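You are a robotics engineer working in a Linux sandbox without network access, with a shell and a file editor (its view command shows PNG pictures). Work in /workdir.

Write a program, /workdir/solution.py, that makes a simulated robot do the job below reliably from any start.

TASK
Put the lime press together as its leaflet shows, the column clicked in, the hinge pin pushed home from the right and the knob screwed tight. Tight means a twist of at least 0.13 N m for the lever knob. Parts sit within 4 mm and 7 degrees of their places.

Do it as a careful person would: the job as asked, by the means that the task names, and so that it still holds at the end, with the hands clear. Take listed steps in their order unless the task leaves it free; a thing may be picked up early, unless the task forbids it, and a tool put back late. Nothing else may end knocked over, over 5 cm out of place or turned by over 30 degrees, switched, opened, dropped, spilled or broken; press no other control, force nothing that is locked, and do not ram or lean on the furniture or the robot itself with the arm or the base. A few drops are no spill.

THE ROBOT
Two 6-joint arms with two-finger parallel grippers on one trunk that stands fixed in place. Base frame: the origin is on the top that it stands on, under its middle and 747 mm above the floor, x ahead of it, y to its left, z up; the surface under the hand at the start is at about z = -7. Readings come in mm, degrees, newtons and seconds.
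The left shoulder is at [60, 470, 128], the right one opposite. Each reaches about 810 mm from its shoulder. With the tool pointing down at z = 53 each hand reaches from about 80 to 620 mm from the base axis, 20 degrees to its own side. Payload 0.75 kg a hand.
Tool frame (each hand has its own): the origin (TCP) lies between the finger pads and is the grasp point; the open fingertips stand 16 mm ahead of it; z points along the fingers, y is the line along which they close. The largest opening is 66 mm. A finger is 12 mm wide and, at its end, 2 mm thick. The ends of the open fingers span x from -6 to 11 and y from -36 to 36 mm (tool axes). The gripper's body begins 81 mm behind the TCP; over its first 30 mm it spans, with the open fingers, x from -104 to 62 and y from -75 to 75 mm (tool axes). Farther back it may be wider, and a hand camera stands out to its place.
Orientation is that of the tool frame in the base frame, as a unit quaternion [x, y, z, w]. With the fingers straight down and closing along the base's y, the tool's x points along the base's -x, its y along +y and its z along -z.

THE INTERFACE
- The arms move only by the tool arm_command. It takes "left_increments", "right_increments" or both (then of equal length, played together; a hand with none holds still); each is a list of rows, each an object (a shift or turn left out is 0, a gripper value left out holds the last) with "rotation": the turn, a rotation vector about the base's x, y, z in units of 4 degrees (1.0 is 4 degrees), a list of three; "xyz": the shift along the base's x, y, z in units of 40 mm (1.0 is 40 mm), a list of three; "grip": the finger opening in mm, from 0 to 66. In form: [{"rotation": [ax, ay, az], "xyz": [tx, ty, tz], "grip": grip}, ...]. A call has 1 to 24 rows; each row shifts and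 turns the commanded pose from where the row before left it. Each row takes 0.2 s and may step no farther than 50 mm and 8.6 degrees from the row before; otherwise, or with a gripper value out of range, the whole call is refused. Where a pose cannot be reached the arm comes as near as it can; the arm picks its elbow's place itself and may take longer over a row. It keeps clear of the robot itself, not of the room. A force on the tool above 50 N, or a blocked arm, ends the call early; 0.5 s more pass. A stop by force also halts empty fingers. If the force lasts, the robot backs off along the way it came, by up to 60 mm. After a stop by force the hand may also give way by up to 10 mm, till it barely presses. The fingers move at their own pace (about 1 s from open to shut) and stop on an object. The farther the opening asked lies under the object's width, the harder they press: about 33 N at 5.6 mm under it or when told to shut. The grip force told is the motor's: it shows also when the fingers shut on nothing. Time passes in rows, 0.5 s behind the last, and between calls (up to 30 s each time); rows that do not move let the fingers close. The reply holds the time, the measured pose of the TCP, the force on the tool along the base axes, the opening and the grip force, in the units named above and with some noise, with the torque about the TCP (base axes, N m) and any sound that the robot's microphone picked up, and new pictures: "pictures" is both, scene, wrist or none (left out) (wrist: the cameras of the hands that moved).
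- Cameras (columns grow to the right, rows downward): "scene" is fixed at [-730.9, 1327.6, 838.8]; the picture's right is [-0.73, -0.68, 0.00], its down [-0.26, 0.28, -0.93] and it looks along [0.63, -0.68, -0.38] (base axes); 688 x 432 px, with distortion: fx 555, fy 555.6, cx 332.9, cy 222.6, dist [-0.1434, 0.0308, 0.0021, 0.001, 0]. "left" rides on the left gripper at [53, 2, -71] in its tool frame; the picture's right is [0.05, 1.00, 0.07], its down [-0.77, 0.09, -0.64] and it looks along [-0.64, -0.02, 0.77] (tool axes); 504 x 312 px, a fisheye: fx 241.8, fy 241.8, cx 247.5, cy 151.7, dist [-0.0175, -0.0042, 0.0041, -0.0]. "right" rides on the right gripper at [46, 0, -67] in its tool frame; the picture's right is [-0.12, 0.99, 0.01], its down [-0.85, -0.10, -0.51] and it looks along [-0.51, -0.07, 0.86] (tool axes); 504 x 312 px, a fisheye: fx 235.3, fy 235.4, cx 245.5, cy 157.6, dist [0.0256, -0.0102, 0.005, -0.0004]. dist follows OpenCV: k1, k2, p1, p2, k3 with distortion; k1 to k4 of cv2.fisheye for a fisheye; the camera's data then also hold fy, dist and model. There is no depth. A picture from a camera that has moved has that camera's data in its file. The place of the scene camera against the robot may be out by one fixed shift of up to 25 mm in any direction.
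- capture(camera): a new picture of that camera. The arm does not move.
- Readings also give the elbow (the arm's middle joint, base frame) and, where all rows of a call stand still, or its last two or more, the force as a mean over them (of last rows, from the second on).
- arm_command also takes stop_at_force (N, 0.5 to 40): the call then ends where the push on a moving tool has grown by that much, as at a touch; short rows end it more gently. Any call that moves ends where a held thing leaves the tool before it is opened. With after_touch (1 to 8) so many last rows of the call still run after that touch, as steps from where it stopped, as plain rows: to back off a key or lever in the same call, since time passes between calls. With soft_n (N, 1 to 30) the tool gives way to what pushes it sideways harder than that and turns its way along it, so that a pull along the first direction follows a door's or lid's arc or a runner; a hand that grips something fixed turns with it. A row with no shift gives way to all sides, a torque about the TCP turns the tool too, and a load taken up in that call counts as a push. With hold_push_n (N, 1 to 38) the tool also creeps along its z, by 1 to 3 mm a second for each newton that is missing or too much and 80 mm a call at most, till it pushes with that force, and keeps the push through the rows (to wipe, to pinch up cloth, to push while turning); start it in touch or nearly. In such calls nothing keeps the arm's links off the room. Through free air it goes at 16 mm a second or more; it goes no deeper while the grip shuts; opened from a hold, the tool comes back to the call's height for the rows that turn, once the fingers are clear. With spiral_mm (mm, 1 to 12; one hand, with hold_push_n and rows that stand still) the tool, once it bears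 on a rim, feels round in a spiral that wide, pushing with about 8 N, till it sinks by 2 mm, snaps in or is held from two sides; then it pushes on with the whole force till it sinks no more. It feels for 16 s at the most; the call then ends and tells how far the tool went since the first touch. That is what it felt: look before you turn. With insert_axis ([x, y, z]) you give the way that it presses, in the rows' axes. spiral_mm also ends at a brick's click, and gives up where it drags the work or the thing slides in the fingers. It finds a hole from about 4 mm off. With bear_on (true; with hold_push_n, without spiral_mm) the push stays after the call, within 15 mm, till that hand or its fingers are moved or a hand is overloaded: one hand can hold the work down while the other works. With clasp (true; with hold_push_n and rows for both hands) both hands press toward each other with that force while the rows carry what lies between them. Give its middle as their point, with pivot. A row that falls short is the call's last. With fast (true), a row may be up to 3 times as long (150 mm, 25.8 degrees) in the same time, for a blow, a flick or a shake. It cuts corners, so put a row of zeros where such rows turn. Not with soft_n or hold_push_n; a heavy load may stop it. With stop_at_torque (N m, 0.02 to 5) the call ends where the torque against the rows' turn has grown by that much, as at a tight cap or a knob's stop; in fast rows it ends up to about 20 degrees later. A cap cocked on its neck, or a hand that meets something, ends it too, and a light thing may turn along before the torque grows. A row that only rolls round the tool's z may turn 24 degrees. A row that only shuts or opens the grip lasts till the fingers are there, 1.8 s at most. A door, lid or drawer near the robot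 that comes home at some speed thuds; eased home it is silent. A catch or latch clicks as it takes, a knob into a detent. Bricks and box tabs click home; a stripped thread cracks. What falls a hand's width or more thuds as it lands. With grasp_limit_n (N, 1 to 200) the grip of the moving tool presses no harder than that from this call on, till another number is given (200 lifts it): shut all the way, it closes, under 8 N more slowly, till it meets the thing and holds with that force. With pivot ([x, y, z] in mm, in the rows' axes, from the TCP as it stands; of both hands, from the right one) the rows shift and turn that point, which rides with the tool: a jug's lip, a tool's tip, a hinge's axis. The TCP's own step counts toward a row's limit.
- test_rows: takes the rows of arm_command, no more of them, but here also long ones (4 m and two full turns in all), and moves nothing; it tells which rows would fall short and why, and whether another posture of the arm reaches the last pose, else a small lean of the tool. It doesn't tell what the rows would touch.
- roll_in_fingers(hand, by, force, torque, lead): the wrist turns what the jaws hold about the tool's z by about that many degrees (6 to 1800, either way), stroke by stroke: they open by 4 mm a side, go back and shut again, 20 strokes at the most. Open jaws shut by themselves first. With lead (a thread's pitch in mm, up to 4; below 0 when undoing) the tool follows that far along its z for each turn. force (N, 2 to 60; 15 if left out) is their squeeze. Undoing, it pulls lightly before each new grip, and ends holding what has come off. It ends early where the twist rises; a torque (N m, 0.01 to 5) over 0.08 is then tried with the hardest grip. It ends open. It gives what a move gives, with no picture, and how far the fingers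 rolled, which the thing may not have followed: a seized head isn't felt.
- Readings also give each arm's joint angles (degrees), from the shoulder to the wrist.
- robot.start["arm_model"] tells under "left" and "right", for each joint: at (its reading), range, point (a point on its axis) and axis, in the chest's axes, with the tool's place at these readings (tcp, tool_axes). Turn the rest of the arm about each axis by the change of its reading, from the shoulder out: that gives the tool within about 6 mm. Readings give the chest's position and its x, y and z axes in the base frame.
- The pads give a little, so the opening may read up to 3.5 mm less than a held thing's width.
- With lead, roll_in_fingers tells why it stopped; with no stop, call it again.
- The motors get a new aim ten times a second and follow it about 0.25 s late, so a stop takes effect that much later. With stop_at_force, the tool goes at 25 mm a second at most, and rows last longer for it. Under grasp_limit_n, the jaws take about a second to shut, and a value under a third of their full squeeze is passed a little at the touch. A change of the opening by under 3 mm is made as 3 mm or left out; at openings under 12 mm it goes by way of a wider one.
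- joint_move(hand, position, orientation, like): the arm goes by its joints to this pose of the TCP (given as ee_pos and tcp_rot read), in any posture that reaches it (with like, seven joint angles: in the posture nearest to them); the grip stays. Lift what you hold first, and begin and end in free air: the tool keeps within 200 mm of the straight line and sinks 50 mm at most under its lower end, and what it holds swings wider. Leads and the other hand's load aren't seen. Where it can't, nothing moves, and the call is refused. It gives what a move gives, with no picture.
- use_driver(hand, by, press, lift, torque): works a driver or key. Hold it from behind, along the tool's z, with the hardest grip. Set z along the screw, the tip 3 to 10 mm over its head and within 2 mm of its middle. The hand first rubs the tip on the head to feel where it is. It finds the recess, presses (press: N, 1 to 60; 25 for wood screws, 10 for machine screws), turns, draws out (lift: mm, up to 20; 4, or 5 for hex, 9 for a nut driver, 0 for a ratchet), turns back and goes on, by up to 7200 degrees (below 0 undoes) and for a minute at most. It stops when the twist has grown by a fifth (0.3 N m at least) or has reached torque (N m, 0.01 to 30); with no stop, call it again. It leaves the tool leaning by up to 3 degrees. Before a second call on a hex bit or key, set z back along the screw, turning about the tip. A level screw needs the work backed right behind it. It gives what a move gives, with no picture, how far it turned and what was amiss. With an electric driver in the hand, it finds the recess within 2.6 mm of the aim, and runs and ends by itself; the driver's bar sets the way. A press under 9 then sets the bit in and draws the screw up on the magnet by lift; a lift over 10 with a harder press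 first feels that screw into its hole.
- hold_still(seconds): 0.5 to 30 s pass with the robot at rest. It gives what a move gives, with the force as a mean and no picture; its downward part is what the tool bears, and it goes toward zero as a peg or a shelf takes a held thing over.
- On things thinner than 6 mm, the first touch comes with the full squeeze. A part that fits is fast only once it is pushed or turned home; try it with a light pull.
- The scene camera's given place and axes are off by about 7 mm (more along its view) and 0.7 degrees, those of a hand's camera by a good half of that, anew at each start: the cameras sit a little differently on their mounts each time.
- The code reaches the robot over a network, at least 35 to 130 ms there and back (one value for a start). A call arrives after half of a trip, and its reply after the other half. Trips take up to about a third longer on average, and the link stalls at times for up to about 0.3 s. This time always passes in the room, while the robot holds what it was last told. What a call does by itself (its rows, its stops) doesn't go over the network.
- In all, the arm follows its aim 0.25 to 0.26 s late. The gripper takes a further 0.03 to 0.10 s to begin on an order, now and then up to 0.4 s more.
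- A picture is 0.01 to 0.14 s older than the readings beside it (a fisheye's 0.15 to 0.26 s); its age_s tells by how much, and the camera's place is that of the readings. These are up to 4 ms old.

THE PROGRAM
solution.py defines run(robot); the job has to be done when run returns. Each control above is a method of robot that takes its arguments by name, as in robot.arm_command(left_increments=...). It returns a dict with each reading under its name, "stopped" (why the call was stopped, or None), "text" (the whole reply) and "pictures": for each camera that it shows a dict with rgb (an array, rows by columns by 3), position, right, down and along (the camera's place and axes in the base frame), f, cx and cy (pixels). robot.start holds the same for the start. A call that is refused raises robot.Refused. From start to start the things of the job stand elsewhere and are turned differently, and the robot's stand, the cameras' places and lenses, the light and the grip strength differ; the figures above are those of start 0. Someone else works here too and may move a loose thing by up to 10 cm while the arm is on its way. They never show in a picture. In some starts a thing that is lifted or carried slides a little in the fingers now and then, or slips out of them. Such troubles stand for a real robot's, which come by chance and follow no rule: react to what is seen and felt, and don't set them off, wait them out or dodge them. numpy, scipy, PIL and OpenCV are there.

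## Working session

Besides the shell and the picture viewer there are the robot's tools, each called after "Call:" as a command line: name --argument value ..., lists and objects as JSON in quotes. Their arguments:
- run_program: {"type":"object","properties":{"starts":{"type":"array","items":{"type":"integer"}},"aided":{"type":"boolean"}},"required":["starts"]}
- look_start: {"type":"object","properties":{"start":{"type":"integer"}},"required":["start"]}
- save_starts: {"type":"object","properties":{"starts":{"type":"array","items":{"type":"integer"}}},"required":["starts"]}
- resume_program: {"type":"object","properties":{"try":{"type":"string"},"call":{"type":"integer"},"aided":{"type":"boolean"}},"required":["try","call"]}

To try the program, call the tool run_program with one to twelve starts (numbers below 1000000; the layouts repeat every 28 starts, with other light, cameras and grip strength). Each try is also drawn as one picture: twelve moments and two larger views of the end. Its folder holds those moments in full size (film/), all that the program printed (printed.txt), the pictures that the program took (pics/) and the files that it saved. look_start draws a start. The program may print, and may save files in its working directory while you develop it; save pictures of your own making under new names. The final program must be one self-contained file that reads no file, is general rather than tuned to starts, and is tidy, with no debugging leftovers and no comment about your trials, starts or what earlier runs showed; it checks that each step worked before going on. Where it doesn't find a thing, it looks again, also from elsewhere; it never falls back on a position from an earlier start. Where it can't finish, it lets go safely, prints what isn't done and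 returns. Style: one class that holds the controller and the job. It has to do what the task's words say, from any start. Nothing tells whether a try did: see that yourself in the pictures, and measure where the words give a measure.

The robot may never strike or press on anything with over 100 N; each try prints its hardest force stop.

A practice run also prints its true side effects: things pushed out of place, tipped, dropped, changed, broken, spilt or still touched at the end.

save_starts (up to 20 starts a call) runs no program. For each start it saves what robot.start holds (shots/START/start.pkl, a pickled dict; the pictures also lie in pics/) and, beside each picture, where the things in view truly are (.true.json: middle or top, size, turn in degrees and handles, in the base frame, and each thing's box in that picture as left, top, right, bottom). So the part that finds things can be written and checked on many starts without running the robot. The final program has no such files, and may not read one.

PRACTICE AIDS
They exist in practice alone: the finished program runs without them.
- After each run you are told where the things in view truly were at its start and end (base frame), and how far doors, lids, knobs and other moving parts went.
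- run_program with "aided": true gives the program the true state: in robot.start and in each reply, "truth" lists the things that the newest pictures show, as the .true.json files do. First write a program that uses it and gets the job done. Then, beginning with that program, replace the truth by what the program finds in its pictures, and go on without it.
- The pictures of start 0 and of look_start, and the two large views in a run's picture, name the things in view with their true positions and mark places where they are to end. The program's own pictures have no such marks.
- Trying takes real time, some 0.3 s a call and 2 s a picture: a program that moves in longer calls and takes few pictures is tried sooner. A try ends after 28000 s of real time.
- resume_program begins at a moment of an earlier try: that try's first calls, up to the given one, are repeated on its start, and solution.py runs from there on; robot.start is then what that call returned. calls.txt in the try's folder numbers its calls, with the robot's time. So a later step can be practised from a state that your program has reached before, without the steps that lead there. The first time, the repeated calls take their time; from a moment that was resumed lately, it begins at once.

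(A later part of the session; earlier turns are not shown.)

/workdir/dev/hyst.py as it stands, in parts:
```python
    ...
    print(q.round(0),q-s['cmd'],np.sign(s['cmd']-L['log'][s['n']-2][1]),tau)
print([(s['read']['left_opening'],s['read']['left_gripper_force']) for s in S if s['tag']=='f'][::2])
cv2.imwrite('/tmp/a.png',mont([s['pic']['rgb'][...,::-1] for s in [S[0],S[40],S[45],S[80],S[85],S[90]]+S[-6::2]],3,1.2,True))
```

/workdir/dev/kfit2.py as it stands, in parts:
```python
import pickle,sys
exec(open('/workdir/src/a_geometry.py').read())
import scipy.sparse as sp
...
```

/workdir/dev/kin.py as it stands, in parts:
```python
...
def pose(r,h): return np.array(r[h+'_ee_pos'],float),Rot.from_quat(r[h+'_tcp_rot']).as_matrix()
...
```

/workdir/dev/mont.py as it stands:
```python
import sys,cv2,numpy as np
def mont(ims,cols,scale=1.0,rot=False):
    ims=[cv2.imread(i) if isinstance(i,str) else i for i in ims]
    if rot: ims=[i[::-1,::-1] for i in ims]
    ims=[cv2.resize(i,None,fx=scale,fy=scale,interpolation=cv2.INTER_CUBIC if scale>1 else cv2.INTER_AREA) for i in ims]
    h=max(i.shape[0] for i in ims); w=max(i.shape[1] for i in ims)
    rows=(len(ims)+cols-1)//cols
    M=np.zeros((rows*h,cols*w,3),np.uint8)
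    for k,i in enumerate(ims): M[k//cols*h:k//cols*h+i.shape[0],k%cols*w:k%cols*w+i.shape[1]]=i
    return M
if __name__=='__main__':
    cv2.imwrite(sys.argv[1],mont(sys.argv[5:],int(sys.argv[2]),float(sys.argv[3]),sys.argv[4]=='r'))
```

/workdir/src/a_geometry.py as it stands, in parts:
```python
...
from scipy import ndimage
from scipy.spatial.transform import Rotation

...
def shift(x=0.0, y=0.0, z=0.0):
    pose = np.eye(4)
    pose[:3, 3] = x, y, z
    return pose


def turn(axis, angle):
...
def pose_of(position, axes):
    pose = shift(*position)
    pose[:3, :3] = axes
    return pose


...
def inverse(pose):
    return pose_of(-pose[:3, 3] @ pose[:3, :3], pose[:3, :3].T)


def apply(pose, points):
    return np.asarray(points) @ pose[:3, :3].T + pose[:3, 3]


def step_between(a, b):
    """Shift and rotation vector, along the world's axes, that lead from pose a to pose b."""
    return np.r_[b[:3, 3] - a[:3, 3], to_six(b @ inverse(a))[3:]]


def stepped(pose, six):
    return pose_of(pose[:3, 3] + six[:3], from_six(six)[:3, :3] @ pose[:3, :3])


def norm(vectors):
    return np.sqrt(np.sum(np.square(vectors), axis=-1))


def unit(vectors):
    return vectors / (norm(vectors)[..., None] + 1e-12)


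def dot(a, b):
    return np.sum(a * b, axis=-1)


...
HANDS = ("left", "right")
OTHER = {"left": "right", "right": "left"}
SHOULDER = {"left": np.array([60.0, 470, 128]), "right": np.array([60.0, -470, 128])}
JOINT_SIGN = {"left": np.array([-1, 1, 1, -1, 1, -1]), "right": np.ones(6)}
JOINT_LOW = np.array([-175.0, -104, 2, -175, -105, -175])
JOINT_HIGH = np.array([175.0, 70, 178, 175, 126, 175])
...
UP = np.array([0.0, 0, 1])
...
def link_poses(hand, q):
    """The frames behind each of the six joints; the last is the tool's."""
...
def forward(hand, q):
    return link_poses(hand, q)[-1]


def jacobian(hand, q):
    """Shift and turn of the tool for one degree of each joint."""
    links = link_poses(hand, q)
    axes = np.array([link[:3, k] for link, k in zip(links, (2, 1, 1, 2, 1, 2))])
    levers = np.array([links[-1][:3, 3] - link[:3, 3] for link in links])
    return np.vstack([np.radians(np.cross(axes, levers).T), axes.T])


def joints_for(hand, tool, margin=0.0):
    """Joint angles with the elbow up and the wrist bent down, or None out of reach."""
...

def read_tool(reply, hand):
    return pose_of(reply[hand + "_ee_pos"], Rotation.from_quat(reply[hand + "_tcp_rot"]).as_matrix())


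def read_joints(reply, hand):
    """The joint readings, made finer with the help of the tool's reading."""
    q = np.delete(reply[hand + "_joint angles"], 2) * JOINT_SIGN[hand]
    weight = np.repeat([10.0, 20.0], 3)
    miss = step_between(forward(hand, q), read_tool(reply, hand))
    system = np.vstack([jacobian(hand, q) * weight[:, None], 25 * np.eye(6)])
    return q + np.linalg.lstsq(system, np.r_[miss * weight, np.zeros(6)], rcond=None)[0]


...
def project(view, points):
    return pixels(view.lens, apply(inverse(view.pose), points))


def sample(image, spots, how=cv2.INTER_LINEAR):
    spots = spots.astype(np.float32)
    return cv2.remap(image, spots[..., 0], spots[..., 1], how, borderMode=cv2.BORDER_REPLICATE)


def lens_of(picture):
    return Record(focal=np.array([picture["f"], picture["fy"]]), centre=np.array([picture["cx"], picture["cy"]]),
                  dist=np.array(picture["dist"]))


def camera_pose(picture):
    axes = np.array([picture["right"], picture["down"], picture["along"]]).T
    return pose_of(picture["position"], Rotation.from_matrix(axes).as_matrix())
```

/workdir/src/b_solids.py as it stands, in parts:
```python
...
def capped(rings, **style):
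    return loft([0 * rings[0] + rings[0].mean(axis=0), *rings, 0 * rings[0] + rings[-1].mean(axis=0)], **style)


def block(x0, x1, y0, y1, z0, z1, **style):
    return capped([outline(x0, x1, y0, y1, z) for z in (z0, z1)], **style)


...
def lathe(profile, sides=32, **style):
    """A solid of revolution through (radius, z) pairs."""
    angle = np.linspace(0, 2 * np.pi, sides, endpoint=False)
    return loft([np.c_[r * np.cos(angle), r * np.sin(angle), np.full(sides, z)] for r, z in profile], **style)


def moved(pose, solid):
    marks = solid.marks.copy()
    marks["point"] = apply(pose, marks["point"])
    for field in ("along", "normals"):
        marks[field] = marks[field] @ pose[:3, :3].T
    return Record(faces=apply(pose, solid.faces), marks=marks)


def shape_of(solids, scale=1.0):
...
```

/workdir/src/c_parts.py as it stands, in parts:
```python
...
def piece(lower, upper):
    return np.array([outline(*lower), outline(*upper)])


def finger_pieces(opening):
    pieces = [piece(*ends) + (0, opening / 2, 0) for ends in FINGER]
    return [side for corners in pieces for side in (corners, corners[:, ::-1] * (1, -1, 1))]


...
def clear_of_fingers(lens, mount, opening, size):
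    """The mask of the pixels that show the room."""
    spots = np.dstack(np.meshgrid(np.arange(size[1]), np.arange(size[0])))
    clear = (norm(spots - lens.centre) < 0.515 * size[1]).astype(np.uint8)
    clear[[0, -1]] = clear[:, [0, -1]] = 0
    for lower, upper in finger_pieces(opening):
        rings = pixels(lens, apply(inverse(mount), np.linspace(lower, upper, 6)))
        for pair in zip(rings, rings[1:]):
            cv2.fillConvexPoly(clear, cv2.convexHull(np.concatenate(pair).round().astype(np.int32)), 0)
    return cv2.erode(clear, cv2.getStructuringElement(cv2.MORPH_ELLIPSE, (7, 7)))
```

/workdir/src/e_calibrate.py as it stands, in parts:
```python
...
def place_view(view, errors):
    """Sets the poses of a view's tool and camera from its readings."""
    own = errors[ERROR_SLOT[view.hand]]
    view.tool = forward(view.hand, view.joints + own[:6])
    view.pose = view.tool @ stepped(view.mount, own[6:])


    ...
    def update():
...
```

View /tmp/a.png

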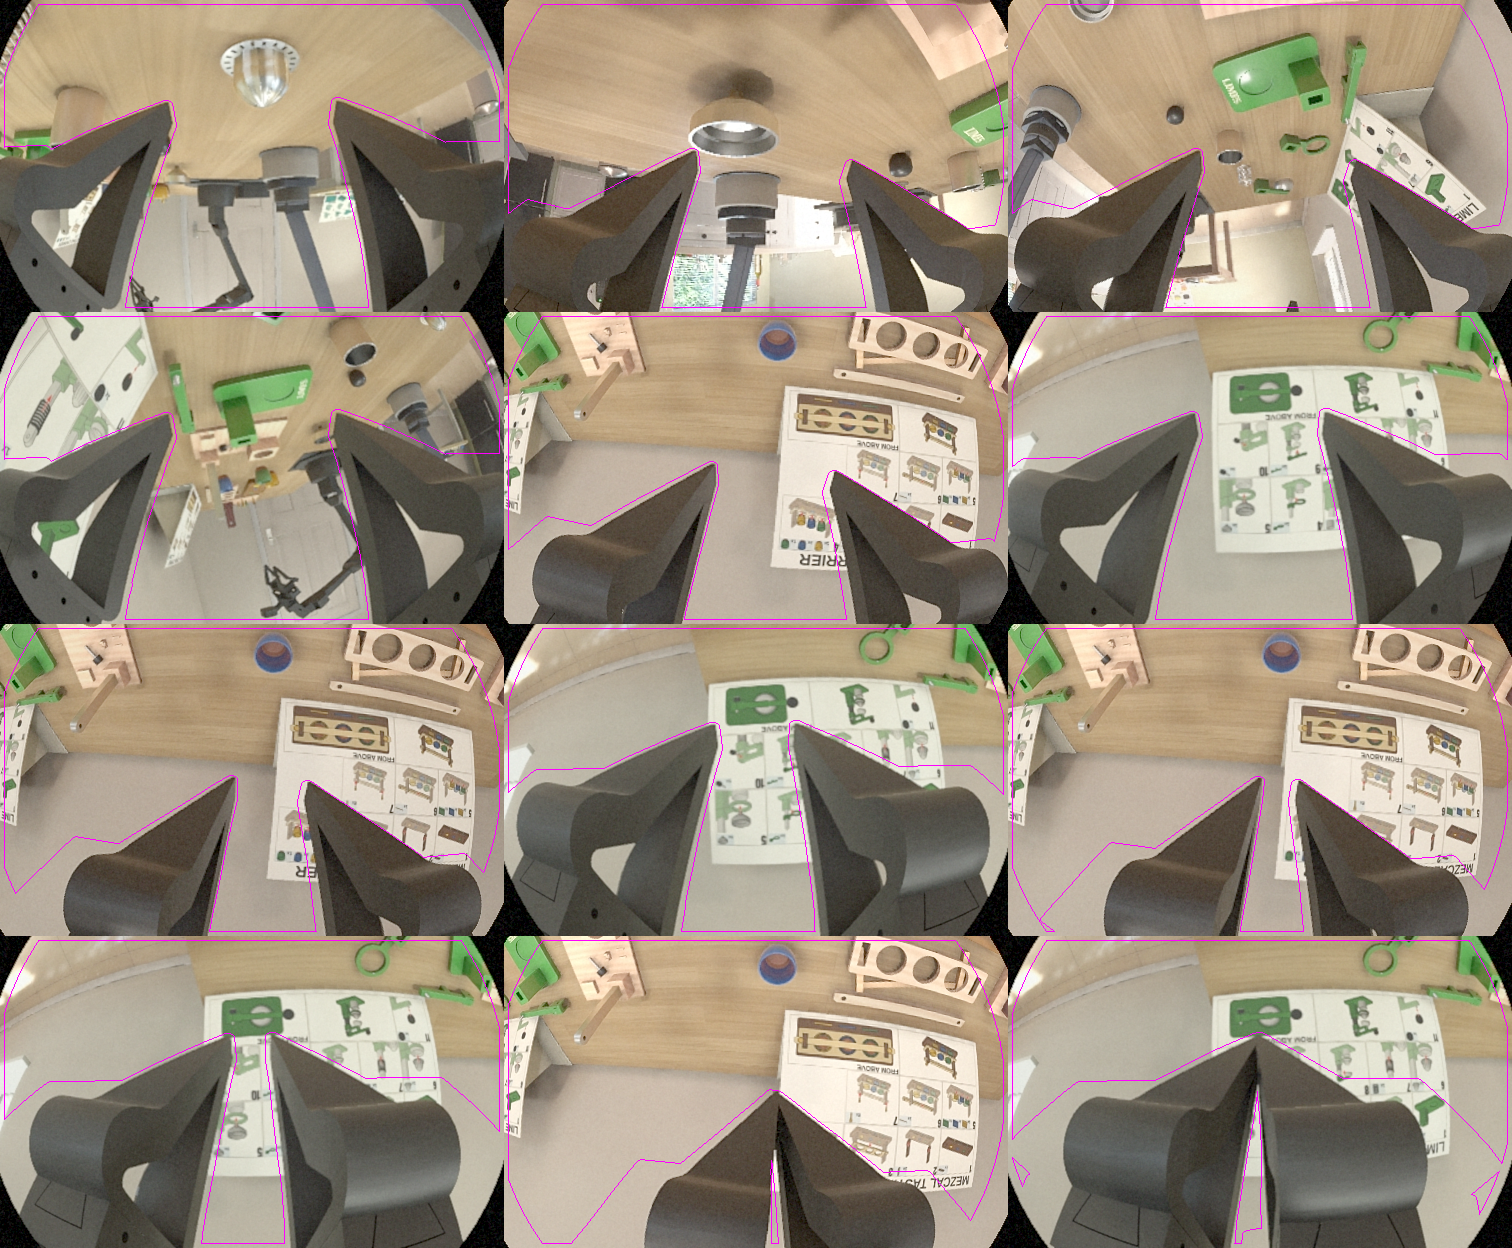

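```bash
cd /workdir && sed -i 's/0.515 \* size\[1\]/0.505 * size[1]/' src/c_parts.py && cat >> src/c_parts.py <<'E'


def box(x0, x1, y0, y1, z0, z1):
    return piece((x0, x1, y0, y1, z0), (x0, x1, y0, y1, z1))


def cells_of(pieces):
    """Convex pieces with their bounding planes."""
    corners = np.array(pieces, float)
    lower, upper = corners[:, 0], corners[:, 1]
    sides = unit(np.cross(np.roll(upper, -1, axis=1) - lower, upper - np.roll(lower, -1, axis=1)))
    normals = np.concatenate([sides, np.broadcast_to([UP, -UP], (len(corners), 2, 3))], axis=1)
    corners = corners.reshape(-1, 8, 3)
    return Record(corners=corners, planes=np.dstack([normals, -(normals @ corners.transpose(0, 2, 1)).max(axis=2)]))


@functools.cache
def arm_cells(opening):
    """The fingers, the rail, the camera, the bracket, the wrist and the two links, each in its link's frame."""
    hand = [*finger_pieces(opening), box(-28, 28, -75, 75, -106, -72), box(28, 66, -18, 18, -92, -62),
            box(-117, -28, -25, 25, -145, -88), box(-32, 32, -45, 45, -222, -106)]
    cells = cells_of([*hand, box(-25, 25, -40, 40, 0, FOREARM), piece((-25, 25, -45, 45, 0), (-25, 85, -45, 45, 325))])
    cells.links = [5] * len(hand) + [3, 1]
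    return cells


def cloud_of(faces, spacing):
    """Points all over the faces, about that far apart."""
    points = []
    for corners in faces:
        a, b, c = np.roll(corners, -np.argmin(norm(corners - np.roll(corners, -1, axis=0))), axis=0)
        edge = np.linspace(a, b, int(2 + 1.5 * norm(b - a) / spacing))
        points.append(np.linspace(edge, c, int(2 + 1.5 * norm(c - a) / spacing)).reshape(-1, 3))
    points = np.concatenate([faces.reshape(-1, 3), *points])
    return points[np.unique(np.floor(points / spacing) @ (1e8, 1e4, 1), return_index=True)[1]]
E
cd dev && cat > survey_pick.py <<'E'
from lib import *
rng=np.random.default_rng(1)
lens=Record(focal=np.array([245.,245]),centre=np.array([252.,156]),dist=np.zeros(4));a=np.radians(34.5)
mount=pose_of((50,0,-70),np.array([[0,1,0],[-np.cos(a),0,-np.sin(a)],[-np.sin(a),0,np.cos(a)]]).T);clear=cv2.erode(clear_of_fingers(lens,mount,66,(312,504)),np.ones((21,21)))
G=np.array([(x,y,15) for x in range(0,680,30) for y in range(-540,400,30) if min(norm(np.array([x-60,abs(y)-470])),norm(np.array([x,y]))+40)>120 and not (x>580 and y<-200)],float)
def safe(h,q):
    P=apply(forward(h,q),arm_cells(66).corners[:-2].reshape(-1,3))
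    return P[:,2].min()>225 and ((P[:,0]<400+.72*P[:,2])|(P[:,2]>330)).all() and norm(P[:,:2]).min()>120
C=[]
for h in HANDS:
    while sum(c[0]==h for c in C)<2500:
        s=1 if h=='right' else -1;q=5*np.round(rng.uniform([-10,-50,30,-70,20,-120],[85,40,130,70,120,120])/5)*[s,1,1,1,1,1];T=forward(h,q)
        if T[2,3]>330 or not safe(h,q): continue
        v=Record(hand=h,joints=q,mount=mount,lens=lens);place_view(v,np.zeros(24));u=project(v,G);d=G-v.pose[:3,3]
        ok=(sample(clear,u[None],0)[0]>0)&(-d[:,2]/norm(d)>.55);w=ok*(300/norm(d))**1.5
        J=[]
        for e in np.eye(24)[ERROR_SLOT[h]]: place_view(v,e*.01);J.append(((project(v,G)-u)*100)[ok].ravel())
        J=np.array(J);C.append((h,q,w,J@J.T/20))
def value(sel):
    cov=sum(C[i][2] for i in sel);v=(1-np.exp(-cov/1.3)).mean()
    for h in HANDS: v+=.0012*np.linalg.slogdet(np.diag(ERROR_SPREAD**-2.)+sum(C[i][3] for i in sel if C[i][0]==h))[1]
    return v
sel=[]
for k in range(15): sel.append(max(range(len(C)),key=lambda i:value(sel+[i])))
for rep in range(30): sel.pop(0);sel.append(max(range(len(C)),key=lambda i:value(sel+[i])))
n=sum(C[i][2]>0 for i in sel);print(np.bincount(n),G[n<3][:,:2].T)
for h in HANDS:
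    Q=[C[i][1] for i in sel if C[i][0]==h];q0=np.array([45 if h=='right' else 20,0,80,0,100,0]);W=np.array([1.5,1.3,1.2,1,1,1])
    ok={(i,j):all(safe(h,a+(b-a)*t) for t in np.linspace(0,1,12)) for i,a in enumerate(Q) for j,b in enumerate(Q)};D={(i,j):norm((a-b)*W)+1000*(not ok[i,j]) for i,a in enumerate(Q) for j,b in enumerate(Q)}
    best=min(itertools.permutations(range(len(Q))),key=lambda p:sum(D[a,b] for a,b in zip(p,p[1:]))+norm((Q[p[0]]-q0)*W))
    print(h,[tuple(int(x) for x in Q[i]) for i in best],[ok[a,b] for a,b in zip(best,best[1:])]);print(np.array([forward(h,Q[i])[:3,[3,2]].T.ravel() for i in best]))
for k in range(0,28):
    st=pickle.load(open(f'/workdir/shots/{k}/start.pkl','rb'));print(np.round(st['left_ee_pos']),np.round(st['right_ee_pos']),end=';')
E
time python3 survey_pick.py
```

```text
[  0   1   6  29  56 119 146 119  99  48  16   2] [[   0.    0.    0.    0.  300.  570.  660.]
 [-360. -330.   90.  120. -540. -540. -180.]]
left [(-10, 15, 55, 0, 115, 65), (-70, 15, 75, 45, 75, 105), (-70, -5, 95, 40, 65, 110), (-80, -15, 95, 25, 110, 25), (-70, 0, 85, -15, 90, -95), (-25, 5, 75, -30, 100, -75), (-15, -25, 110, -50, 85, -115)] [True, True, True, True, True, True]
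[[453.65 400.59 306.02  -0.09   0.02  -1.  ]
 [354.7   59.11 265.95   0.73  -0.01  -0.68]
 [312.16 117.35 293.41   0.69  -0.2   -0.69]
 [179.37 249.75 305.95   0.36   0.26  -0.9 ]
 [139.78  99.68 261.99  -0.21  -0.17  -0.96]
 [359.57 221.81 300.01  -0.23  -0.44  -0.87]
 [266.46 256.91 325.35  -0.06  -0.77  -0.63]]
right [(60, 5, 70, 5, 115, 25), (35, 15, 75, 50, 55, 100), (5, -25, 110, 35, 105, 75), (70, -45, 115, 15, 100, 90), (45, -35, 115, -10, 115, 20), (0, -20, 95, -10, 110, -105), (40, -15, 105, -20, 60, -120), (70, 5, 70, -25, 85, -120)] [True, True, True, True, True, True, True]
[[ 216.56 -167.28  303.31   -0.16   -0.11   -0.98]
 [ 438.46  -52.02  297.2     0.11    0.84   -0.53]
 [ 238.01 -343.36  289.31   -0.24    0.54   -0.81]
 [  61.52 -316.99  294.51   -0.18    0.24   -0.95]
 [ 167.1  -407.35  269.84   -0.07   -0.3    -0.95]
 [ 285.03 -502.59  311.75   -0.09   -0.16   -0.98]
 [ 388.94 -271.2   270.69    0.57    0.09   -0.81]
 [ 289.08  -86.44  329.66    0.5     0.15   -0.85]]
[366. 664. 210.] [ 289. -204.  303.];[346.  65. 223.] [ 312. -164.  224.];[286.  18. 216.] [ 302. -290.  329.];[396. 469. 237.] [ 391. -407.  243.];[395. 470. 232.] [ 375. -393.  237.];[396. 471. 260.] [ 259. -399.  265.];[287.  21. 214.] [ 309. -283.  313.];[342.  86. 219.] [ 322. -266.  261.];[350.  41. 214.] [ 349. -227.  217.];[394. 471. 203.] [ 276. -364.  321.];[287.  19. 215.] [ 284. -308.  340.];[396. 471. 282.] [ 283. -309.  288.];[288.  20. 220.] [ 347. -319.  272.];[396. 470. 236.] [ 314. -438.  241.];[346.  66. 220.] [ 354. -220.  221.];[288.  -4. 219.] [ 374. -296.  255.];[288.  19. 240.] [ 341. -293.  218.];[282.  61. 275.] [ 323. -265.  294.];[287.  15. 223.] [ 302. -290.  343.];[395. 470. 246.] [ 316. -427.  251.];[287.  24. 222.] [ 295. -297.  319.];[337. 103. 246.] [ 292.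 -198.  302.];[348.  50. 217.] [ 347. -336.  263.];[340.  91. 222.] [ 295. -194.  290.];[337. 102. 224.] [ 306. -175.  259.];[395. 470. 203.] [ 285. -307.  343.];[396. 470. 268.] [ 289. -357.  273.];[338.  99. 224.] [ 357. -216.  225.];
real	0m28.911s
user	0m28.300s
sys	0m0.107s
```

```bash
cd /workdir && cat > src/g_paths.py <<'E'


# ---------------------------------------------------------------- room to move

FAR = 40.0
FINGER_BONUS = 8.0


@functools.cache
def fixture_cloud():
    """The robot's mast and the feet of its arms."""
    mast = [lathe([(0, 0), (55, 0), (55, 50), (40, 100), (0, 100)], 16),
            moved(shift(z=100) @ turn("y", -15), block(-20, 20, -25, 25, 0, 400))]
    foot = [block(-200, 105, -105, 105, 0, 12), lathe([(0, 12), (72, 12), (72, 70), (0, 70)], 16)]
    feet = [moved(shift(*SHOULDER[hand][:2]), solid) for hand in HANDS for solid in foot]
    return cloud_of(shape_of(mast + feet).faces, 14)


@functools.cache
def arm_clouds():
    return [cloud_of(capped(list(corners.reshape(2, 4, 3))).faces, 14) for corners in arm_cells(50).corners]


def arm_cloud(hand, q):
    links = link_poses(hand, q)
    return np.concatenate([apply(links[k], cloud) for k, cloud in zip(arm_cells(50).links, arm_clouds())])


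def gaps(cells, frames, cloud, floor):
    """How far each cell, placed in its frame, stays from the cloud and the floor."""
    axes, origins = frames[:, :3, :3].transpose(0, 2, 1), frames[:, None, :3, 3]
    corners, normals = cells.corners @ axes + origins, cells.planes[..., :3] @ axes
    offsets = cells.planes[..., 3] - dot(normals, origins)
    low, high = corners.min(axis=1) - FAR, corners.max(axis=1) + FAR
    result = np.minimum(low[:, 2] + FAR - floor, FAR)
    for group in np.split(np.arange(len(corners)), [k for k in (6, 10) if k < len(corners)]):
        inside = (cloud > low[group].min(axis=0)[:, None]) & (cloud < high[group].max(axis=0)[:, None])
        distance = normals[group] @ cloud[:, inside.all(axis=0)] + offsets[group, :, None]
        result[group] = np.minimum(result[group], distance.max(axis=1).min(axis=1, initial=FAR))
    return result


def arm_room(hand, q, opening, cloud, floor):
    """The arm's least distance from anything.  The fingers may come closer than the rest."""
    cells = arm_cells(round(opening))
    room = gaps(cells, np.array(link_poses(hand, q))[cells.links], cloud, floor)
    return min(room[:6].min() + FINGER_BONUS, room[6:].min())


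def part_room(shape, pose, cloud, floor=-np.inf):
    return gaps(shape.cells, pose[None], cloud, floor).min()


def joint_distance(a, b):
    """Roughly how far the hand travels between two postures."""
    return norm((a - b) * (8, 7, 6, 3.5, 3.5, 2))


def raised(hand, q, height):
    """The posture with the tool higher, and drawn toward the shoulder as far as that takes."""
    tool = forward(hand, q)
    inward = -turn("z", q[0])[:2, 0]
    options = (joints_for(hand, shift(*inward * back, height) @ tool, 8) for back in range(0, 240, 20))
    return next((option for option in options if option is not None and option[4] > 12), q)


def find_route(hand, start, goal, room, margin):
    """Postures that lead from start to goal with the margin kept, or as much of it as the two ends allow."""
    ends = [(end, room(end) - 2) for end in (start, goal)]

    def free(a, b):
        stations = np.linspace(a, b, int(3 + joint_distance(a, b) / 20))
        return all(room(q) >= min(margin, *(least + margin * joint_distance(q, end) / 150 for end, least in ends))
                   for q in (*stations[2::4], *stations[::4], *stations[1::2]))

    nodes = [start, goal] + [raised(hand, end, height) for end in (start, goal) for height in (40, 100, 170, 250)]
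    nodes += [np.r_[end[0], shoulder, 85, end[3:]] for end in (start, goal) for shoulder in (-15, -45)]
    dice, tested = np.random.default_rng(0), {}
    for _ in range(4):
        cost = joint_distance(np.array(nodes)[:, None], np.array(nodes)) + 30
        while True:
            for (i, j), passable in tested.items():
                cost[i, j] = cost[j, i] = cost[i, j] * passable
            behind, path = dijkstra(cost, indices=1, return_predecessors=True)[1], [0]
            if behind[0] < 0:
                break
            while path[-1] != 1:
                i, j = path[-1], behind[path[-1]]
                if (i, j) not in tested:
                    tested[i, j] = free(nodes[i], nodes[j])
                if not tested[i, j]:
                    break
                path.append(j)
            else:
                return [nodes[k] for k in path]
        extra = [node + dice.normal(0, (10, 10, 10, 15, 15, 40)) for node in nodes[:14]]
        nodes += [q for q in extra if q[4] > 12 and joints_for(hand, forward(hand, q), 8) is not None
                  and room(q) > margin]
    return None


def paced(hand, postures, pace):
    """The path through the postures, cut into rows of at most that many mm; it starts and ends gently."""
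    path = []
    for a, b in zip(postures, postures[1:]):
        tools = [forward(hand, q) for q in np.linspace(a, b, 9)]
        steps = np.array([step_between(one, two) for one, two in zip(tools, tools[1:])])
        count = int(1 + 8.3 * max(norm(steps[:, :3]).max() / pace, norm(steps[:, 3:]).max() / min(8.4, pace / 3)))
        path += list(np.linspace(a, b, count + 1)[1:])
    if len(path) > 2 and pace > 15:
        path = [0.6 * postures[0] + 0.4 * path[0], *path[:-1],
                *(path[-1] + rest * (path[-2] - path[-1]) for rest in (0.4, 0.1, 0))]
    return path
E
python3 - <<'E'
p='/workdir/src/a_geometry.py';s=open(p).read();s=s.replace("from scipy.spatial.transform","from scipy.sparse.csgraph import dijkstra\nfrom scipy.spatial.transform");open(p,'w').write(s)
E
cat > src/m_control.py <<'E'


# ---------------------------------------------------------------- the controller and the job

OPEN = 66.0
JOINT_PLAY = np.array([0.15, 0.7, 0.45, 0.2, 0.3, 0.2])
PARKED = {"left": np.array([-15.0, -35, 100, 0, 90, 0]), "right": np.array([10.0, -35, 100, 0, 90, 0])}
SURVEY = {
    "left": [(-10, 15, 55, 0, 115, 65), (-70, 15, 75, 45, 75, 105), (-70, -5, 95, 40, 65, 110),
             (-80, -15, 95, 25, 110, 25), (-70, 0, 85, -15, 90, -95), (-25, 5, 75, -30, 100, -75),
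             (-15, -25, 110, -50, 85, -115)],
    "right": [(60, 5, 70, 5, 115, 25), (35, 15, 75, 50, 55, 100), (5, -25, 110, 35, 105, 75),
              (70, -45, 115, 15, 100, 90), (45, -35, 115, -10, 115, 20), (0, -20, 95, -10, 110, -105),
              (40, -15, 105, -20, 60, -120), (70, 5, 70, -25, 85, -120)]}


class PressBuilder:
    """Drives the robot through the job.  A step that can't go on raises RuntimeError."""

    def __init__(self, robot):
        self.robot, self.reply = robot, robot.start
        self.aim = {hand: read_joints(self.reply, hand) for hand in HANDS}
        self.slack = {hand: np.zeros(6) for hand in HANDS}
        self.mount = {hand: inverse(read_tool(self.reply, hand)) @ camera_pose(self.reply["pictures"][hand])
                      for hand in HANDS}
        self.errors = np.zeros(24)
        self.table, self.scale = 190.0, 1.0
        self.things = {}

    # ------------------------------------------------------------ readings

    def joints(self, hand):
        return read_joints(self.reply, hand) + self.errors[ERROR_SLOT[hand]][:6]

    def tool(self, hand):
        return forward(hand, self.joints(hand))

    def opening(self, hand):
        return self.reply[hand + "_opening"]

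    def load(self, hand):
        return next((body for body in self.things.values() if body.hand == hand), None)

    def obstacles(self, hand=None, without=()):
        """Points on everything in the way; with a hand, its load is left out and the other arm is included."""
        clouds = [apply(body.pose, body.shape.cloud) for name, body in self.things.items()
                  if name not in without and (hand is None or body.hand != hand)]
        if hand:
            clouds.append(arm_cloud(OTHER[hand], self.joints(OTHER[hand])))
        return np.ascontiguousarray(np.concatenate([fixture_cloud(), *clouds]).T)

    # ------------------------------------------------------------ moving

    def take_reply(self, reply):
        self.reply = reply
        for body in self.things.values():
            if body.hand:
                body.pose = self.tool(body.hand) @ body.grip

    def command(self, hand, aims, grip=None, **options):
        """Aims the arm at these postures, one in each row.  Returns why it stopped early, or None."""
        for first in range(0, len(aims), 24):
            chunk = [self.aim[hand], *aims[first:first + 24]]
            tools = [forward(hand, q) for q in chunk]
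            steps = [step_between(a, b) for a, b in zip(tools, tools[1:])]
            rows = [{"xyz": (step[:3] / 40).tolist(), "rotation": (step[3:] / 4).tolist()} for step in steps]
            if grip is not None and not first:
                rows[0]["grip"] = float(np.clip(grip, 0, OPEN))
            before = self.joints(hand)
            self.take_reply(self.robot.arm_command(**{hand + "_increments": rows}, **options))
            self.aim[hand] = chunk[-1]
            asked, went = chunk[-1] - chunk[0], self.joints(hand) - before
            self.slack[hand] = np.clip(self.slack[hand] + asked - went + JOINT_PLAY * went / 0.3,
                                       -JOINT_PLAY, JOINT_PLAY)
            if self.reply["stopped"]:
                self.aim[hand] = read_joints(self.reply, hand)
                return self.reply["stopped"]
        return None

    def travel(self, hand, goal, grip=None):
        """Takes the arm to a posture on a path that keeps clear of everything."""
        cloud, load = self.obstacles(hand), self.load(hand)
        opening = max(self.opening(hand), grip or 0)

        def room(q):
            own = arm_room(hand, q, opening, cloud, self.table)
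            return min(own, part_room(load.shape, forward(hand, q) @ load.grip, cloud, self.table)) if load else own

        start = self.joints(hand)
        route = find_route(hand, start, goal, room, 26) or find_route(hand, start, goal, room, 14)
        if not route:
            raise RuntimeError(f"the {hand} arm has no free path")
        aims = [self.aim[hand], *(q - self.errors[ERROR_SLOT[hand]][:6] + sag(q) for q in route[1:])]
        stopped = self.command(hand, paced(hand, aims, 36 if load else 47) + aims[-1:], grip)
        self.slack[hand] = np.clip(goal - self.joints(hand), -JOINT_PLAY, JOINT_PLAY)
        if stopped:
            raise RuntimeError(f"the {hand} arm was stopped: {stopped}")

    def nudge(self, hand, change, pace=10.0, **options):
        """Turns the joints by these angles, taking up the play of those that have to move."""
        take_up = (np.sign(change) * JOINT_PLAY - self.slack[hand]) * np.minimum(np.abs(change) / 0.1, 0.7)
        start = self.aim[hand] + take_up
        return self.command(hand, paced(hand, [start, start + change], pace), **options)

    def settle(self, hand, goal, limits=(1.0, 1.5, 1.0), point=None, axis=UP, tries=12):
        """Brings the tool to the goal, within limits across the axis, along it (both at the point) and in angle."""
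        offset = np.eye(4) if point is None else shift(*apply(inverse(goal), point))
        for attempt in range(tries + 1):
            here = self.tool(hand) @ offset
            miss = step_between(here, goal @ offset)
            along = axis * (miss[:3] @ axis)
            parts = [miss[:3] - along, along, miss[3:]]
            excess = np.array([norm(part) for part in parts]) / limits
            if excess.max() < 1 or attempt == tries:
                return excess.max() < 1
            gain = np.clip(excess - (0, 0.5, 0.5), 0, 0.9)
            step = np.r_[gain[0] * parts[0] + gain[1] * parts[1], gain[2] * parts[2]]
            posture = joints_for(hand, stepped(here, step) @ inverse(offset))
            if posture is None or self.nudge(hand, posture - self.joints(hand)):
                raise RuntimeError(f"the {hand} arm can't get to its place")

    # ------------------------------------------------------------ seeing

    def look(self, hand):
        """A view from the hand's camera, taken with the arm at rest."""
        self.take_reply(self.robot.hold_still(seconds=0.5))
        picture = self.robot.capture(camera=hand)["pictures"][hand]
        view = Record(hand=hand, joints=read_joints(self.reply, hand), opening=self.opening(hand),
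                      mount=self.mount[hand], lens=lens_of(picture), rgb=picture["rgb"])
        return view
E
cat >> src/a_geometry.py <<'E'
E
python3 - <<'E'
p='/workdir/src/a_geometry.py';s=open(p).read()
s=s.replace('''def read_tool(reply''','''def sag(q):
    """By how much the joints' aims have to lead against the arm's weight."""
    links = link_poses("left", q)
    weight_at = apply(links[5], (-15, 0, -125))
    torques = [np.cross(weight_at - link[:3, 3], UP) @ link[:3, k] for link, k in zip(links, JOINT_AXES)]
    return np.array(torques) * (0, 0.0013, 0.0014, 0.008, 0.008, 0.008)


def read_tool(reply''').replace("zip(links, (2, 1, 1, 2, 1, 2))","zip(links, JOINT_AXES)").replace("JOINT_LOW =","JOINT_AXES = (2, 1, 1, 2, 1, 2)\nJOINT_LOW =");open(p,'w').write(s)
E
cd dev; cat > t5.py <<'E'
from lib import *
R=[]
for d in ['005_start11','006_start11']:
    log=pickle.load(open(f'/workdir/runs/{d}/log.pkl','rb'))['log'];prev={}
    for k,(h,c,r) in enumerate(log):
        if k+1<len(log) and log[k+1][0]==h and np.allclose(log[k+1][1],c): continue
        q=read_joints(r,h)
        if h in prev and np.abs(c-prev[h][0]).max()>4: R.append((h,c,q,c-prev[h][0],d,k))
        prev[h]=(c,q)
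for h in HANDS:
  for d in ['005_start11','006_start11']:
    D=[r for r in R if r[0]==h and r[4]==d];E=np.array([step_between(forward(h,r[1]),forward(h,r[2])) for r in D]);L=np.array([r[1]-r[2] for r in D]);Sg=np.array([sag(r[2]) for r in D])
    print(h,d,len(D),'\n cart',E.mean(0),E.std(0),'\n lead',L.mean(0),L.std(0),'\n sag',Sg.mean(0),(L-Sg).std(0))
    for part in np.array_split(np.c_[E,L],4): print('     ',part.mean(0))
E
python3 t5.py
```

```text
left 005_start11 66 
 cart [-0.19  0.86 -2.58  0.53  0.56  0.01] [1.69 1.72 5.55 0.79 0.88 0.26] 
 lead [-0.06 -0.43 -0.06  0.07 -0.59 -0.03] [0.42 0.71 0.69 0.58 0.57 0.43] 
 sag [ 0.   -0.49 -0.41 -0.03 -0.03  0.  ] [0.42 0.7  0.69 0.82 0.72 0.43]
      [-0.75  0.83 -3.21  0.38  0.94  0.09 -0.11 -0.59  0.17  0.19 -0.82  0.07]
      [ 0.13  0.81 -1.2   0.49  0.37 -0.04 -0.18 -0.27  0.03  0.02 -0.53 -0.14]
      [-0.76  1.58 -1.45  0.73  0.19 -0.04  0.14 -0.33 -0.16 -0.02 -0.75  0.  ]
      [ 0.64  0.24 -4.5   0.51  0.73  0.01 -0.07 -0.52 -0.29  0.06 -0.25 -0.06]
left 006_start11 81 
 cart [ 0.75 -1.51 -2.11  0.39  0.39 -0.14] [2.14 3.26 3.3  0.49 0.5  0.37] 
 lead [-0.04 -0.5   0.25  0.15 -0.29 -0.14] [0.44 0.76 1.12 0.65 0.69 0.55] 
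 sag [ 0.   -0.5  -0.43  0.03 -0.28 -0.01] [0.44 0.82 1.12 0.72 0.69 0.53]
      [ 1.23 -2.03 -1.82  0.32  0.35 -0.02 -0.03 -0.65  0.45  0.1  -0.24 -0.01]
      [ 0.32 -1.27 -2.13  0.3   0.43 -0.26 -0.08 -0.35 -0.01  0.31 -0.19 -0.24]
      [ 0.43 -1.42 -2.51  0.45  0.4  -0.19  0.04 -0.39  0.06  0.1  -0.19 -0.11]
      [ 1.01 -1.3  -2.01  0.5   0.36 -0.1  -0.09 -0.59  0.47  0.12 -0.56 -0.21]
right 005_start11 191 
 cart [-0.71 -0.75 -1.49 -0.31  0.6   0.05] [1.69 1.78 5.64 0.8  0.89 0.3 ] 
 lead [ 0.08 -0.36  0.09 -0.06 -0.69  0.01] [0.47 0.9  0.78 0.6  0.79 0.62] 
 sag [ 0.   -0.43 -0.39  0.01  0.06  0.  ] [0.47 0.87 0.78 0.76 0.88 0.63]
      [-0.21 -0.61 -4.93 -0.39  0.82  0.12  0.17 -0.72  0.04 -0.12 -0.44  0.14]
      [-0.83 -1.03 -1.3  -0.03  0.52  0.16  0.16 -0.24 -0.13 -0.04 -0.48  0.26]
      [-0.66 -0.73 -1.27 -0.34  0.6  -0.03  0.07 -0.28  0.01 -0.07 -0.58 -0.06]
      [-1.17 -0.62  1.6  -0.48  0.44 -0.04 -0.07 -0.19  0.42 -0.03 -1.26 -0.31]
right 006_start11 82 
 cart [ 0.27  2.83 -2.87 -0.49  0.63  0.24] [2.39 3.05 4.32 0.57 0.56 0.29] 
 lead [-0.12 -0.71  0.41 -0.2  -0.47  0.06] [0.41 0.74 0.98 0.5  0.7  0.53] 
 sag [ 0.   -0.48 -0.43 -0.02 -0.24 -0.  ] [0.41 0.78 0.98 0.6  0.73 0.52]
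      [ 0.87  2.71 -2.58 -0.57  0.64  0.26 -0.02 -0.9   0.71 -0.29 -0.62  0.24]
      [ 0.64  2.92 -2.76 -0.45  0.6   0.28 -0.06 -0.55  0.21 -0.27 -0.25  0.23]
      [-0.04  3.36 -2.99 -0.6   0.6   0.22 -0.26 -0.81  0.55 -0.07 -0.58 -0.1 ]
      [-0.45  2.33 -3.18 -0.35  0.68  0.21 -0.14 -0.59  0.16 -0.16 -0.42 -0.13]
```

```bash
cd /workdir && python3 - <<'E'
p='/workdir/src/a_geometry.py';s=open(p).read()
s=s[:s.index('def sag')]+s[s.index('def read_tool'):];s=s.replace("zip(links, JOINT_AXES)","zip(links, (2, 1, 1, 2, 1, 2))").replace("JOINT_AXES = (2, 1, 1, 2, 1, 2)\n","");open(p,'w').write(s)
p='/workdir/src/m_control.py';s=open(p).read()
s=s.replace("PARKED =","JOINT_SAG = np.array([0, 0.5, 0, 0, 0.4, 0])\nPARKED =")
s=s.replace('''        aims = [self.aim[hand], *(q - self.errors[ERROR_SLOT[hand]][:6] + sag(q) for q in route[1:])]
''','''        aims = [q - self.errors[ERROR_SLOT[hand]][:6] - JOINT_SAG for q in route]
        aims[0] = self.aim[hand] = np.clip(self.aim[hand], aims[0] - JOINT_PLAY - 0.6, aims[0] + JOINT_PLAY + 0.6)
''')
open(p,'w').write(s)
E
cat > solution.py <<'E'
import sys; sys.path.insert(0,'/workdir/dev')
from lib import *
def run(robot):
    t=time.time();c=PressBuilder(robot);V=[]
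    for h in HANDS: c.travel(h,PARKED[h])
    for h in HANDS:
        for q in SURVEY[h]: c.travel(h,np.array(q,float));V.append(c.look(h))
        c.travel(h,PARKED[h]);V.append(c.look(h))
    pickle.dump((V,c.reply.get('truth')),open('survey.pkl','wb'));print(round(time.time()-t))
E
```

```text
(no output)
```

Call:
run_program --starts '[3,22]' --aided true

```text
start 3: the program crashed; ended at 0 s after 0 calls; force stops 0; side effects: none; picture: runs/010_start3/film.png
truly, at the start (base frame, mm): lime press base middle [255.0, -73.0, 37.0], turned -92.0 degrees; steel juice cup middle [82.0, -281.0, 19.0], turned 86.0 degrees; funnel holder middle [346.0, -231.0, 7.0], turned -72.0 degrees; press funnel middle [135.0, 213.0, 11.0], turned -63.0 degrees; strainer cone middle [196.0, -366.0, 12.0], turned 127.0 degrees; return spring middle [190.0, -211.0, 16.0], turned -123.0 degrees; press head middle [332.0, -409.0, 10.0], turned -73.0 degrees; press lever middle [499.0, -26.0, 18.0], turned -127.0 degrees; hinge pin middle [379.0, 159.0, 3.0], turned 124.0 degrees; press column middle [304.0, 162.0, 87.0], turned 89.0 degrees; lever knob middle [124.0, -67.0, 9.0], turned 91.0 degrees; lime press leaflet middle [533.0, -368.0, 135.0], turned -95.0 degrees; blue clay cup middle [372.0, 481.0, 21.0], turned -127.0 degrees; yellow clay cup middle [290.0, 502.0, 21.0], turned -98.0 degrees; green clay cup middle [293.0, 368.0, 21.0], turned -56.0 degrees; deck rest middle [405.0, 703.0, 0.0], turned 80.0 degrees
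truly, at the end (base frame, mm): lime press base middle [255.0, -73.0, 37.0], turned -92.0 degrees; steel juice cup middle [82.0, -281.0, 19.0], turned 86.0 degrees; funnel holder middle [346.0, -231.0, 7.0], turned -72.0 degrees; press funnel middle [135.0, 213.0, 11.0], turned -63.0 degrees; strainer cone middle [196.0, -366.0, 12.0], turned 127.0 degrees; return spring middle [190.0, -211.0, 16.0], turned -123.0 degrees; press head middle [332.0, -409.0, 10.0], turned -73.0 degrees; press lever middle [499.0, -26.0, 18.0], turned -127.0 degrees; hinge pin middle [379.0, 159.0, 3.0], turned 124.0 degrees; press column middle [304.0, 162.0, 87.0], turned 89.0 degrees; lever knob middle [124.0, -67.0, 9.0], turned 91.0 degrees; lime press leaflet middle [533.0, -368.0, 135.0], turned -95.0 degrees; blue clay cup middle [372.0, 481.0, 21.0], turned -127.0 degrees; yellow clay cup middle [290.0, 502.0, 21.0], turned -98.0 degrees; green clay cup middle [293.0, 368.0, 21.0], turned -56.0 degrees; deck rest middle [405.0, 703.0, 0.0], turned 80.0 degrees
Traceback (most recent call last):
  File "solution.py", line 5, in run
    for h in HANDS: c.travel(h,PARKED[h])
                    ~~~~~~~~^^^^^^^^^^^^^
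  File "/workdir/src/m_control.py", line 93, in travel
    raise RuntimeError(f"the {hand} arm has no free path")
RuntimeError: the left arm has no free path

start 22: the program crashed; ended at 0 s after 0 calls; force stops 0; side effects: none; picture: runs/010_start22/film.png
truly, at the start (base frame, mm): lime press base middle [394.0, -56.0, 38.0], turned -77.0 degrees; steel juice cup middle [295.0, -164.0, 19.0], turned -8.0 degrees; funnel holder middle [457.0, -214.0, 7.0], turned -114.0 degrees; press funnel middle [351.0, 218.0, 24.0], turned -85.0 degrees; strainer cone middle [232.0, -396.0, 12.0], turned -178.0 degrees; return spring middle [163.0, -201.0, 16.0], turned 19.0 degrees; press head middle [330.0, -358.0, 10.0], turned -171.0 degrees; press lever middle [569.0, 5.0, 19.0], turned 28.0 degrees; hinge pin middle [406.0, 302.0, 3.0], turned -166.0 degrees; press column middle [414.0, 221.0, 89.0], turned 101.0 degrees; lever knob middle [255.0, -20.0, 9.0], turned -18.0 degrees; press parts rack middle [352.0, 167.0, 14.0], turned -79.0 degrees; lime press leaflet middle [671.0, -304.0, 120.0], turned -83.0 degrees; green clay cup middle [357.0, 448.0, 22.0], turned -53.0 degrees
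truly, at the end (base frame, mm): lime press base middle [394.0, -56.0, 38.0], turned -77.0 degrees; steel juice cup middle [295.0, -164.0, 19.0], turned -8.0 degrees; funnel holder middle [457.0, -214.0, 7.0], turned -114.0 degrees; press funnel middle [351.0, 218.0, 24.0], turned -85.0 degrees; strainer cone middle [232.0, -396.0, 12.0], turned -178.0 degrees; return spring middle [163.0, -201.0, 16.0], turned 19.0 degrees; press head middle [330.0, -358.0, 10.0], turned -171.0 degrees; press lever middle [569.0, 5.0, 19.0], turned 28.0 degrees; hinge pin middle [406.0, 302.0, 3.0], turned -166.0 degrees; press column middle [414.0, 221.0, 89.0], turned 101.0 degrees; lever knob middle [255.0, -20.0, 9.0], turned -18.0 degrees; press parts rack middle [352.0, 167.0, 14.0], turned -79.0 degrees; lime press leaflet middle [671.0, -304.0, 120.0], turned -83.0 degrees; green clay cup middle [357.0, 448.0, 22.0], turned -53.0 degrees
Traceback (most recent call last):
  File "solution.py", line 5, in run
    for h in HANDS: c.travel(h,PARKED[h])
                    ~~~~~~~~^^^^^^^^^^^^^
  File "/workdir/src/m_control.py", line 93, in travel
    raise RuntimeError(f"the {hand} arm has no free path")
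RuntimeError: the left arm has no free path
```

```bash
cd /workdir; ls runs runs/010*; cat runs/010*/calls.txt | cut -c1-150 | head -8
```

```text
runs:
002_start1
004_start0
005_start11
006_start11
007_start26
008_start11
009_start11
010_start22
010_start3

runs/010_start22:
film
film.png
pics
printed.txt
solution.py

runs/010_start3:
film
film.png
pics
printed.txt
solution.pycat: 'runs/010*/calls.txt': No such file or directory
```

```bash
cd /workdir && python3 - <<'E'
p='/workdir/src/g_paths.py';s=open(p).read()
s=s.replace("""    result = np.minimum(low[:, 2] + FAR - floor, FAR)
""","""    result = np.minimum(low[:, 2] + FAR - floor, FAR)
    result[10:] = FAR
""")
open(p,'w').write(s)
E
cat > dev/mock.py <<'E'
from lib import *
class Mock:
    class Refused(Exception): pass
    def __init__(s,k):
        s.start=pickle.load(open(f'/workdir/shots/{k}/start.pkl','rb'));s.T={h:read_tool(s.start,h) for h in HANDS};s.g={h:66. for h in HANDS};s.t=0;s.calls=0;s.pics=0;s.width={h:0 for h in HANDS}
    def reply(s):
        r=dict(stopped=None,text='',time=s.t,pictures={});s.calls+=1
        for h in HANDS:
            q=joints_for(h,s.T[h],-.9);assert q is not None
            r.update({h+'_ee_pos':s.T[h][:3,3],h+'_tcp_rot':Rotation.from_matrix(s.T[h][:3,:3]).as_quat(),h+'_joint angles':np.insert(q*JOINT_SIGN[h],2,0),h+'_opening':max(s.g[h],s.width[h]),h+'_force':[0,0,0],h+'_gripper_force':20})
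        return r
    def arm_command(s,**k):
        for h in HANDS:
            for r in k.get(h+'_increments',[]):
                six=np.r_[np.array(r.get('xyz',[0,0,0]))*40.,np.array(r.get('rotation',[0,0,0]))*4.];assert norm(six[:3])<=50 and norm(six[3:])<=8.6,six
                s.T[h]=stepped(s.T[h],six);s.g[h]=r.get('grip',s.g[h]);s.t+=.2
        s.t+=.6;return s.reply()
    def hold_still(s,seconds): s.t+=seconds;return s.reply()
    def capture(s,camera): s.pics+=1;return s.start
E
cd /tmp && python3 -c "
import sys;sys.path.insert(0,'/workdir/dev');sys.path.insert(0,'/workdir')
from mock import *
import solution
for k in range(28): m=Mock(k);solution.run(m)
print(m.t,m.calls)" | tr '\n' ' '
```

```text
0 0 0 0 0 0 0 0 0 0 0 0 0 0 0 0 0 0 0 0 0 0 0 0 0 0 0 0 75.90000000000038 37 
```

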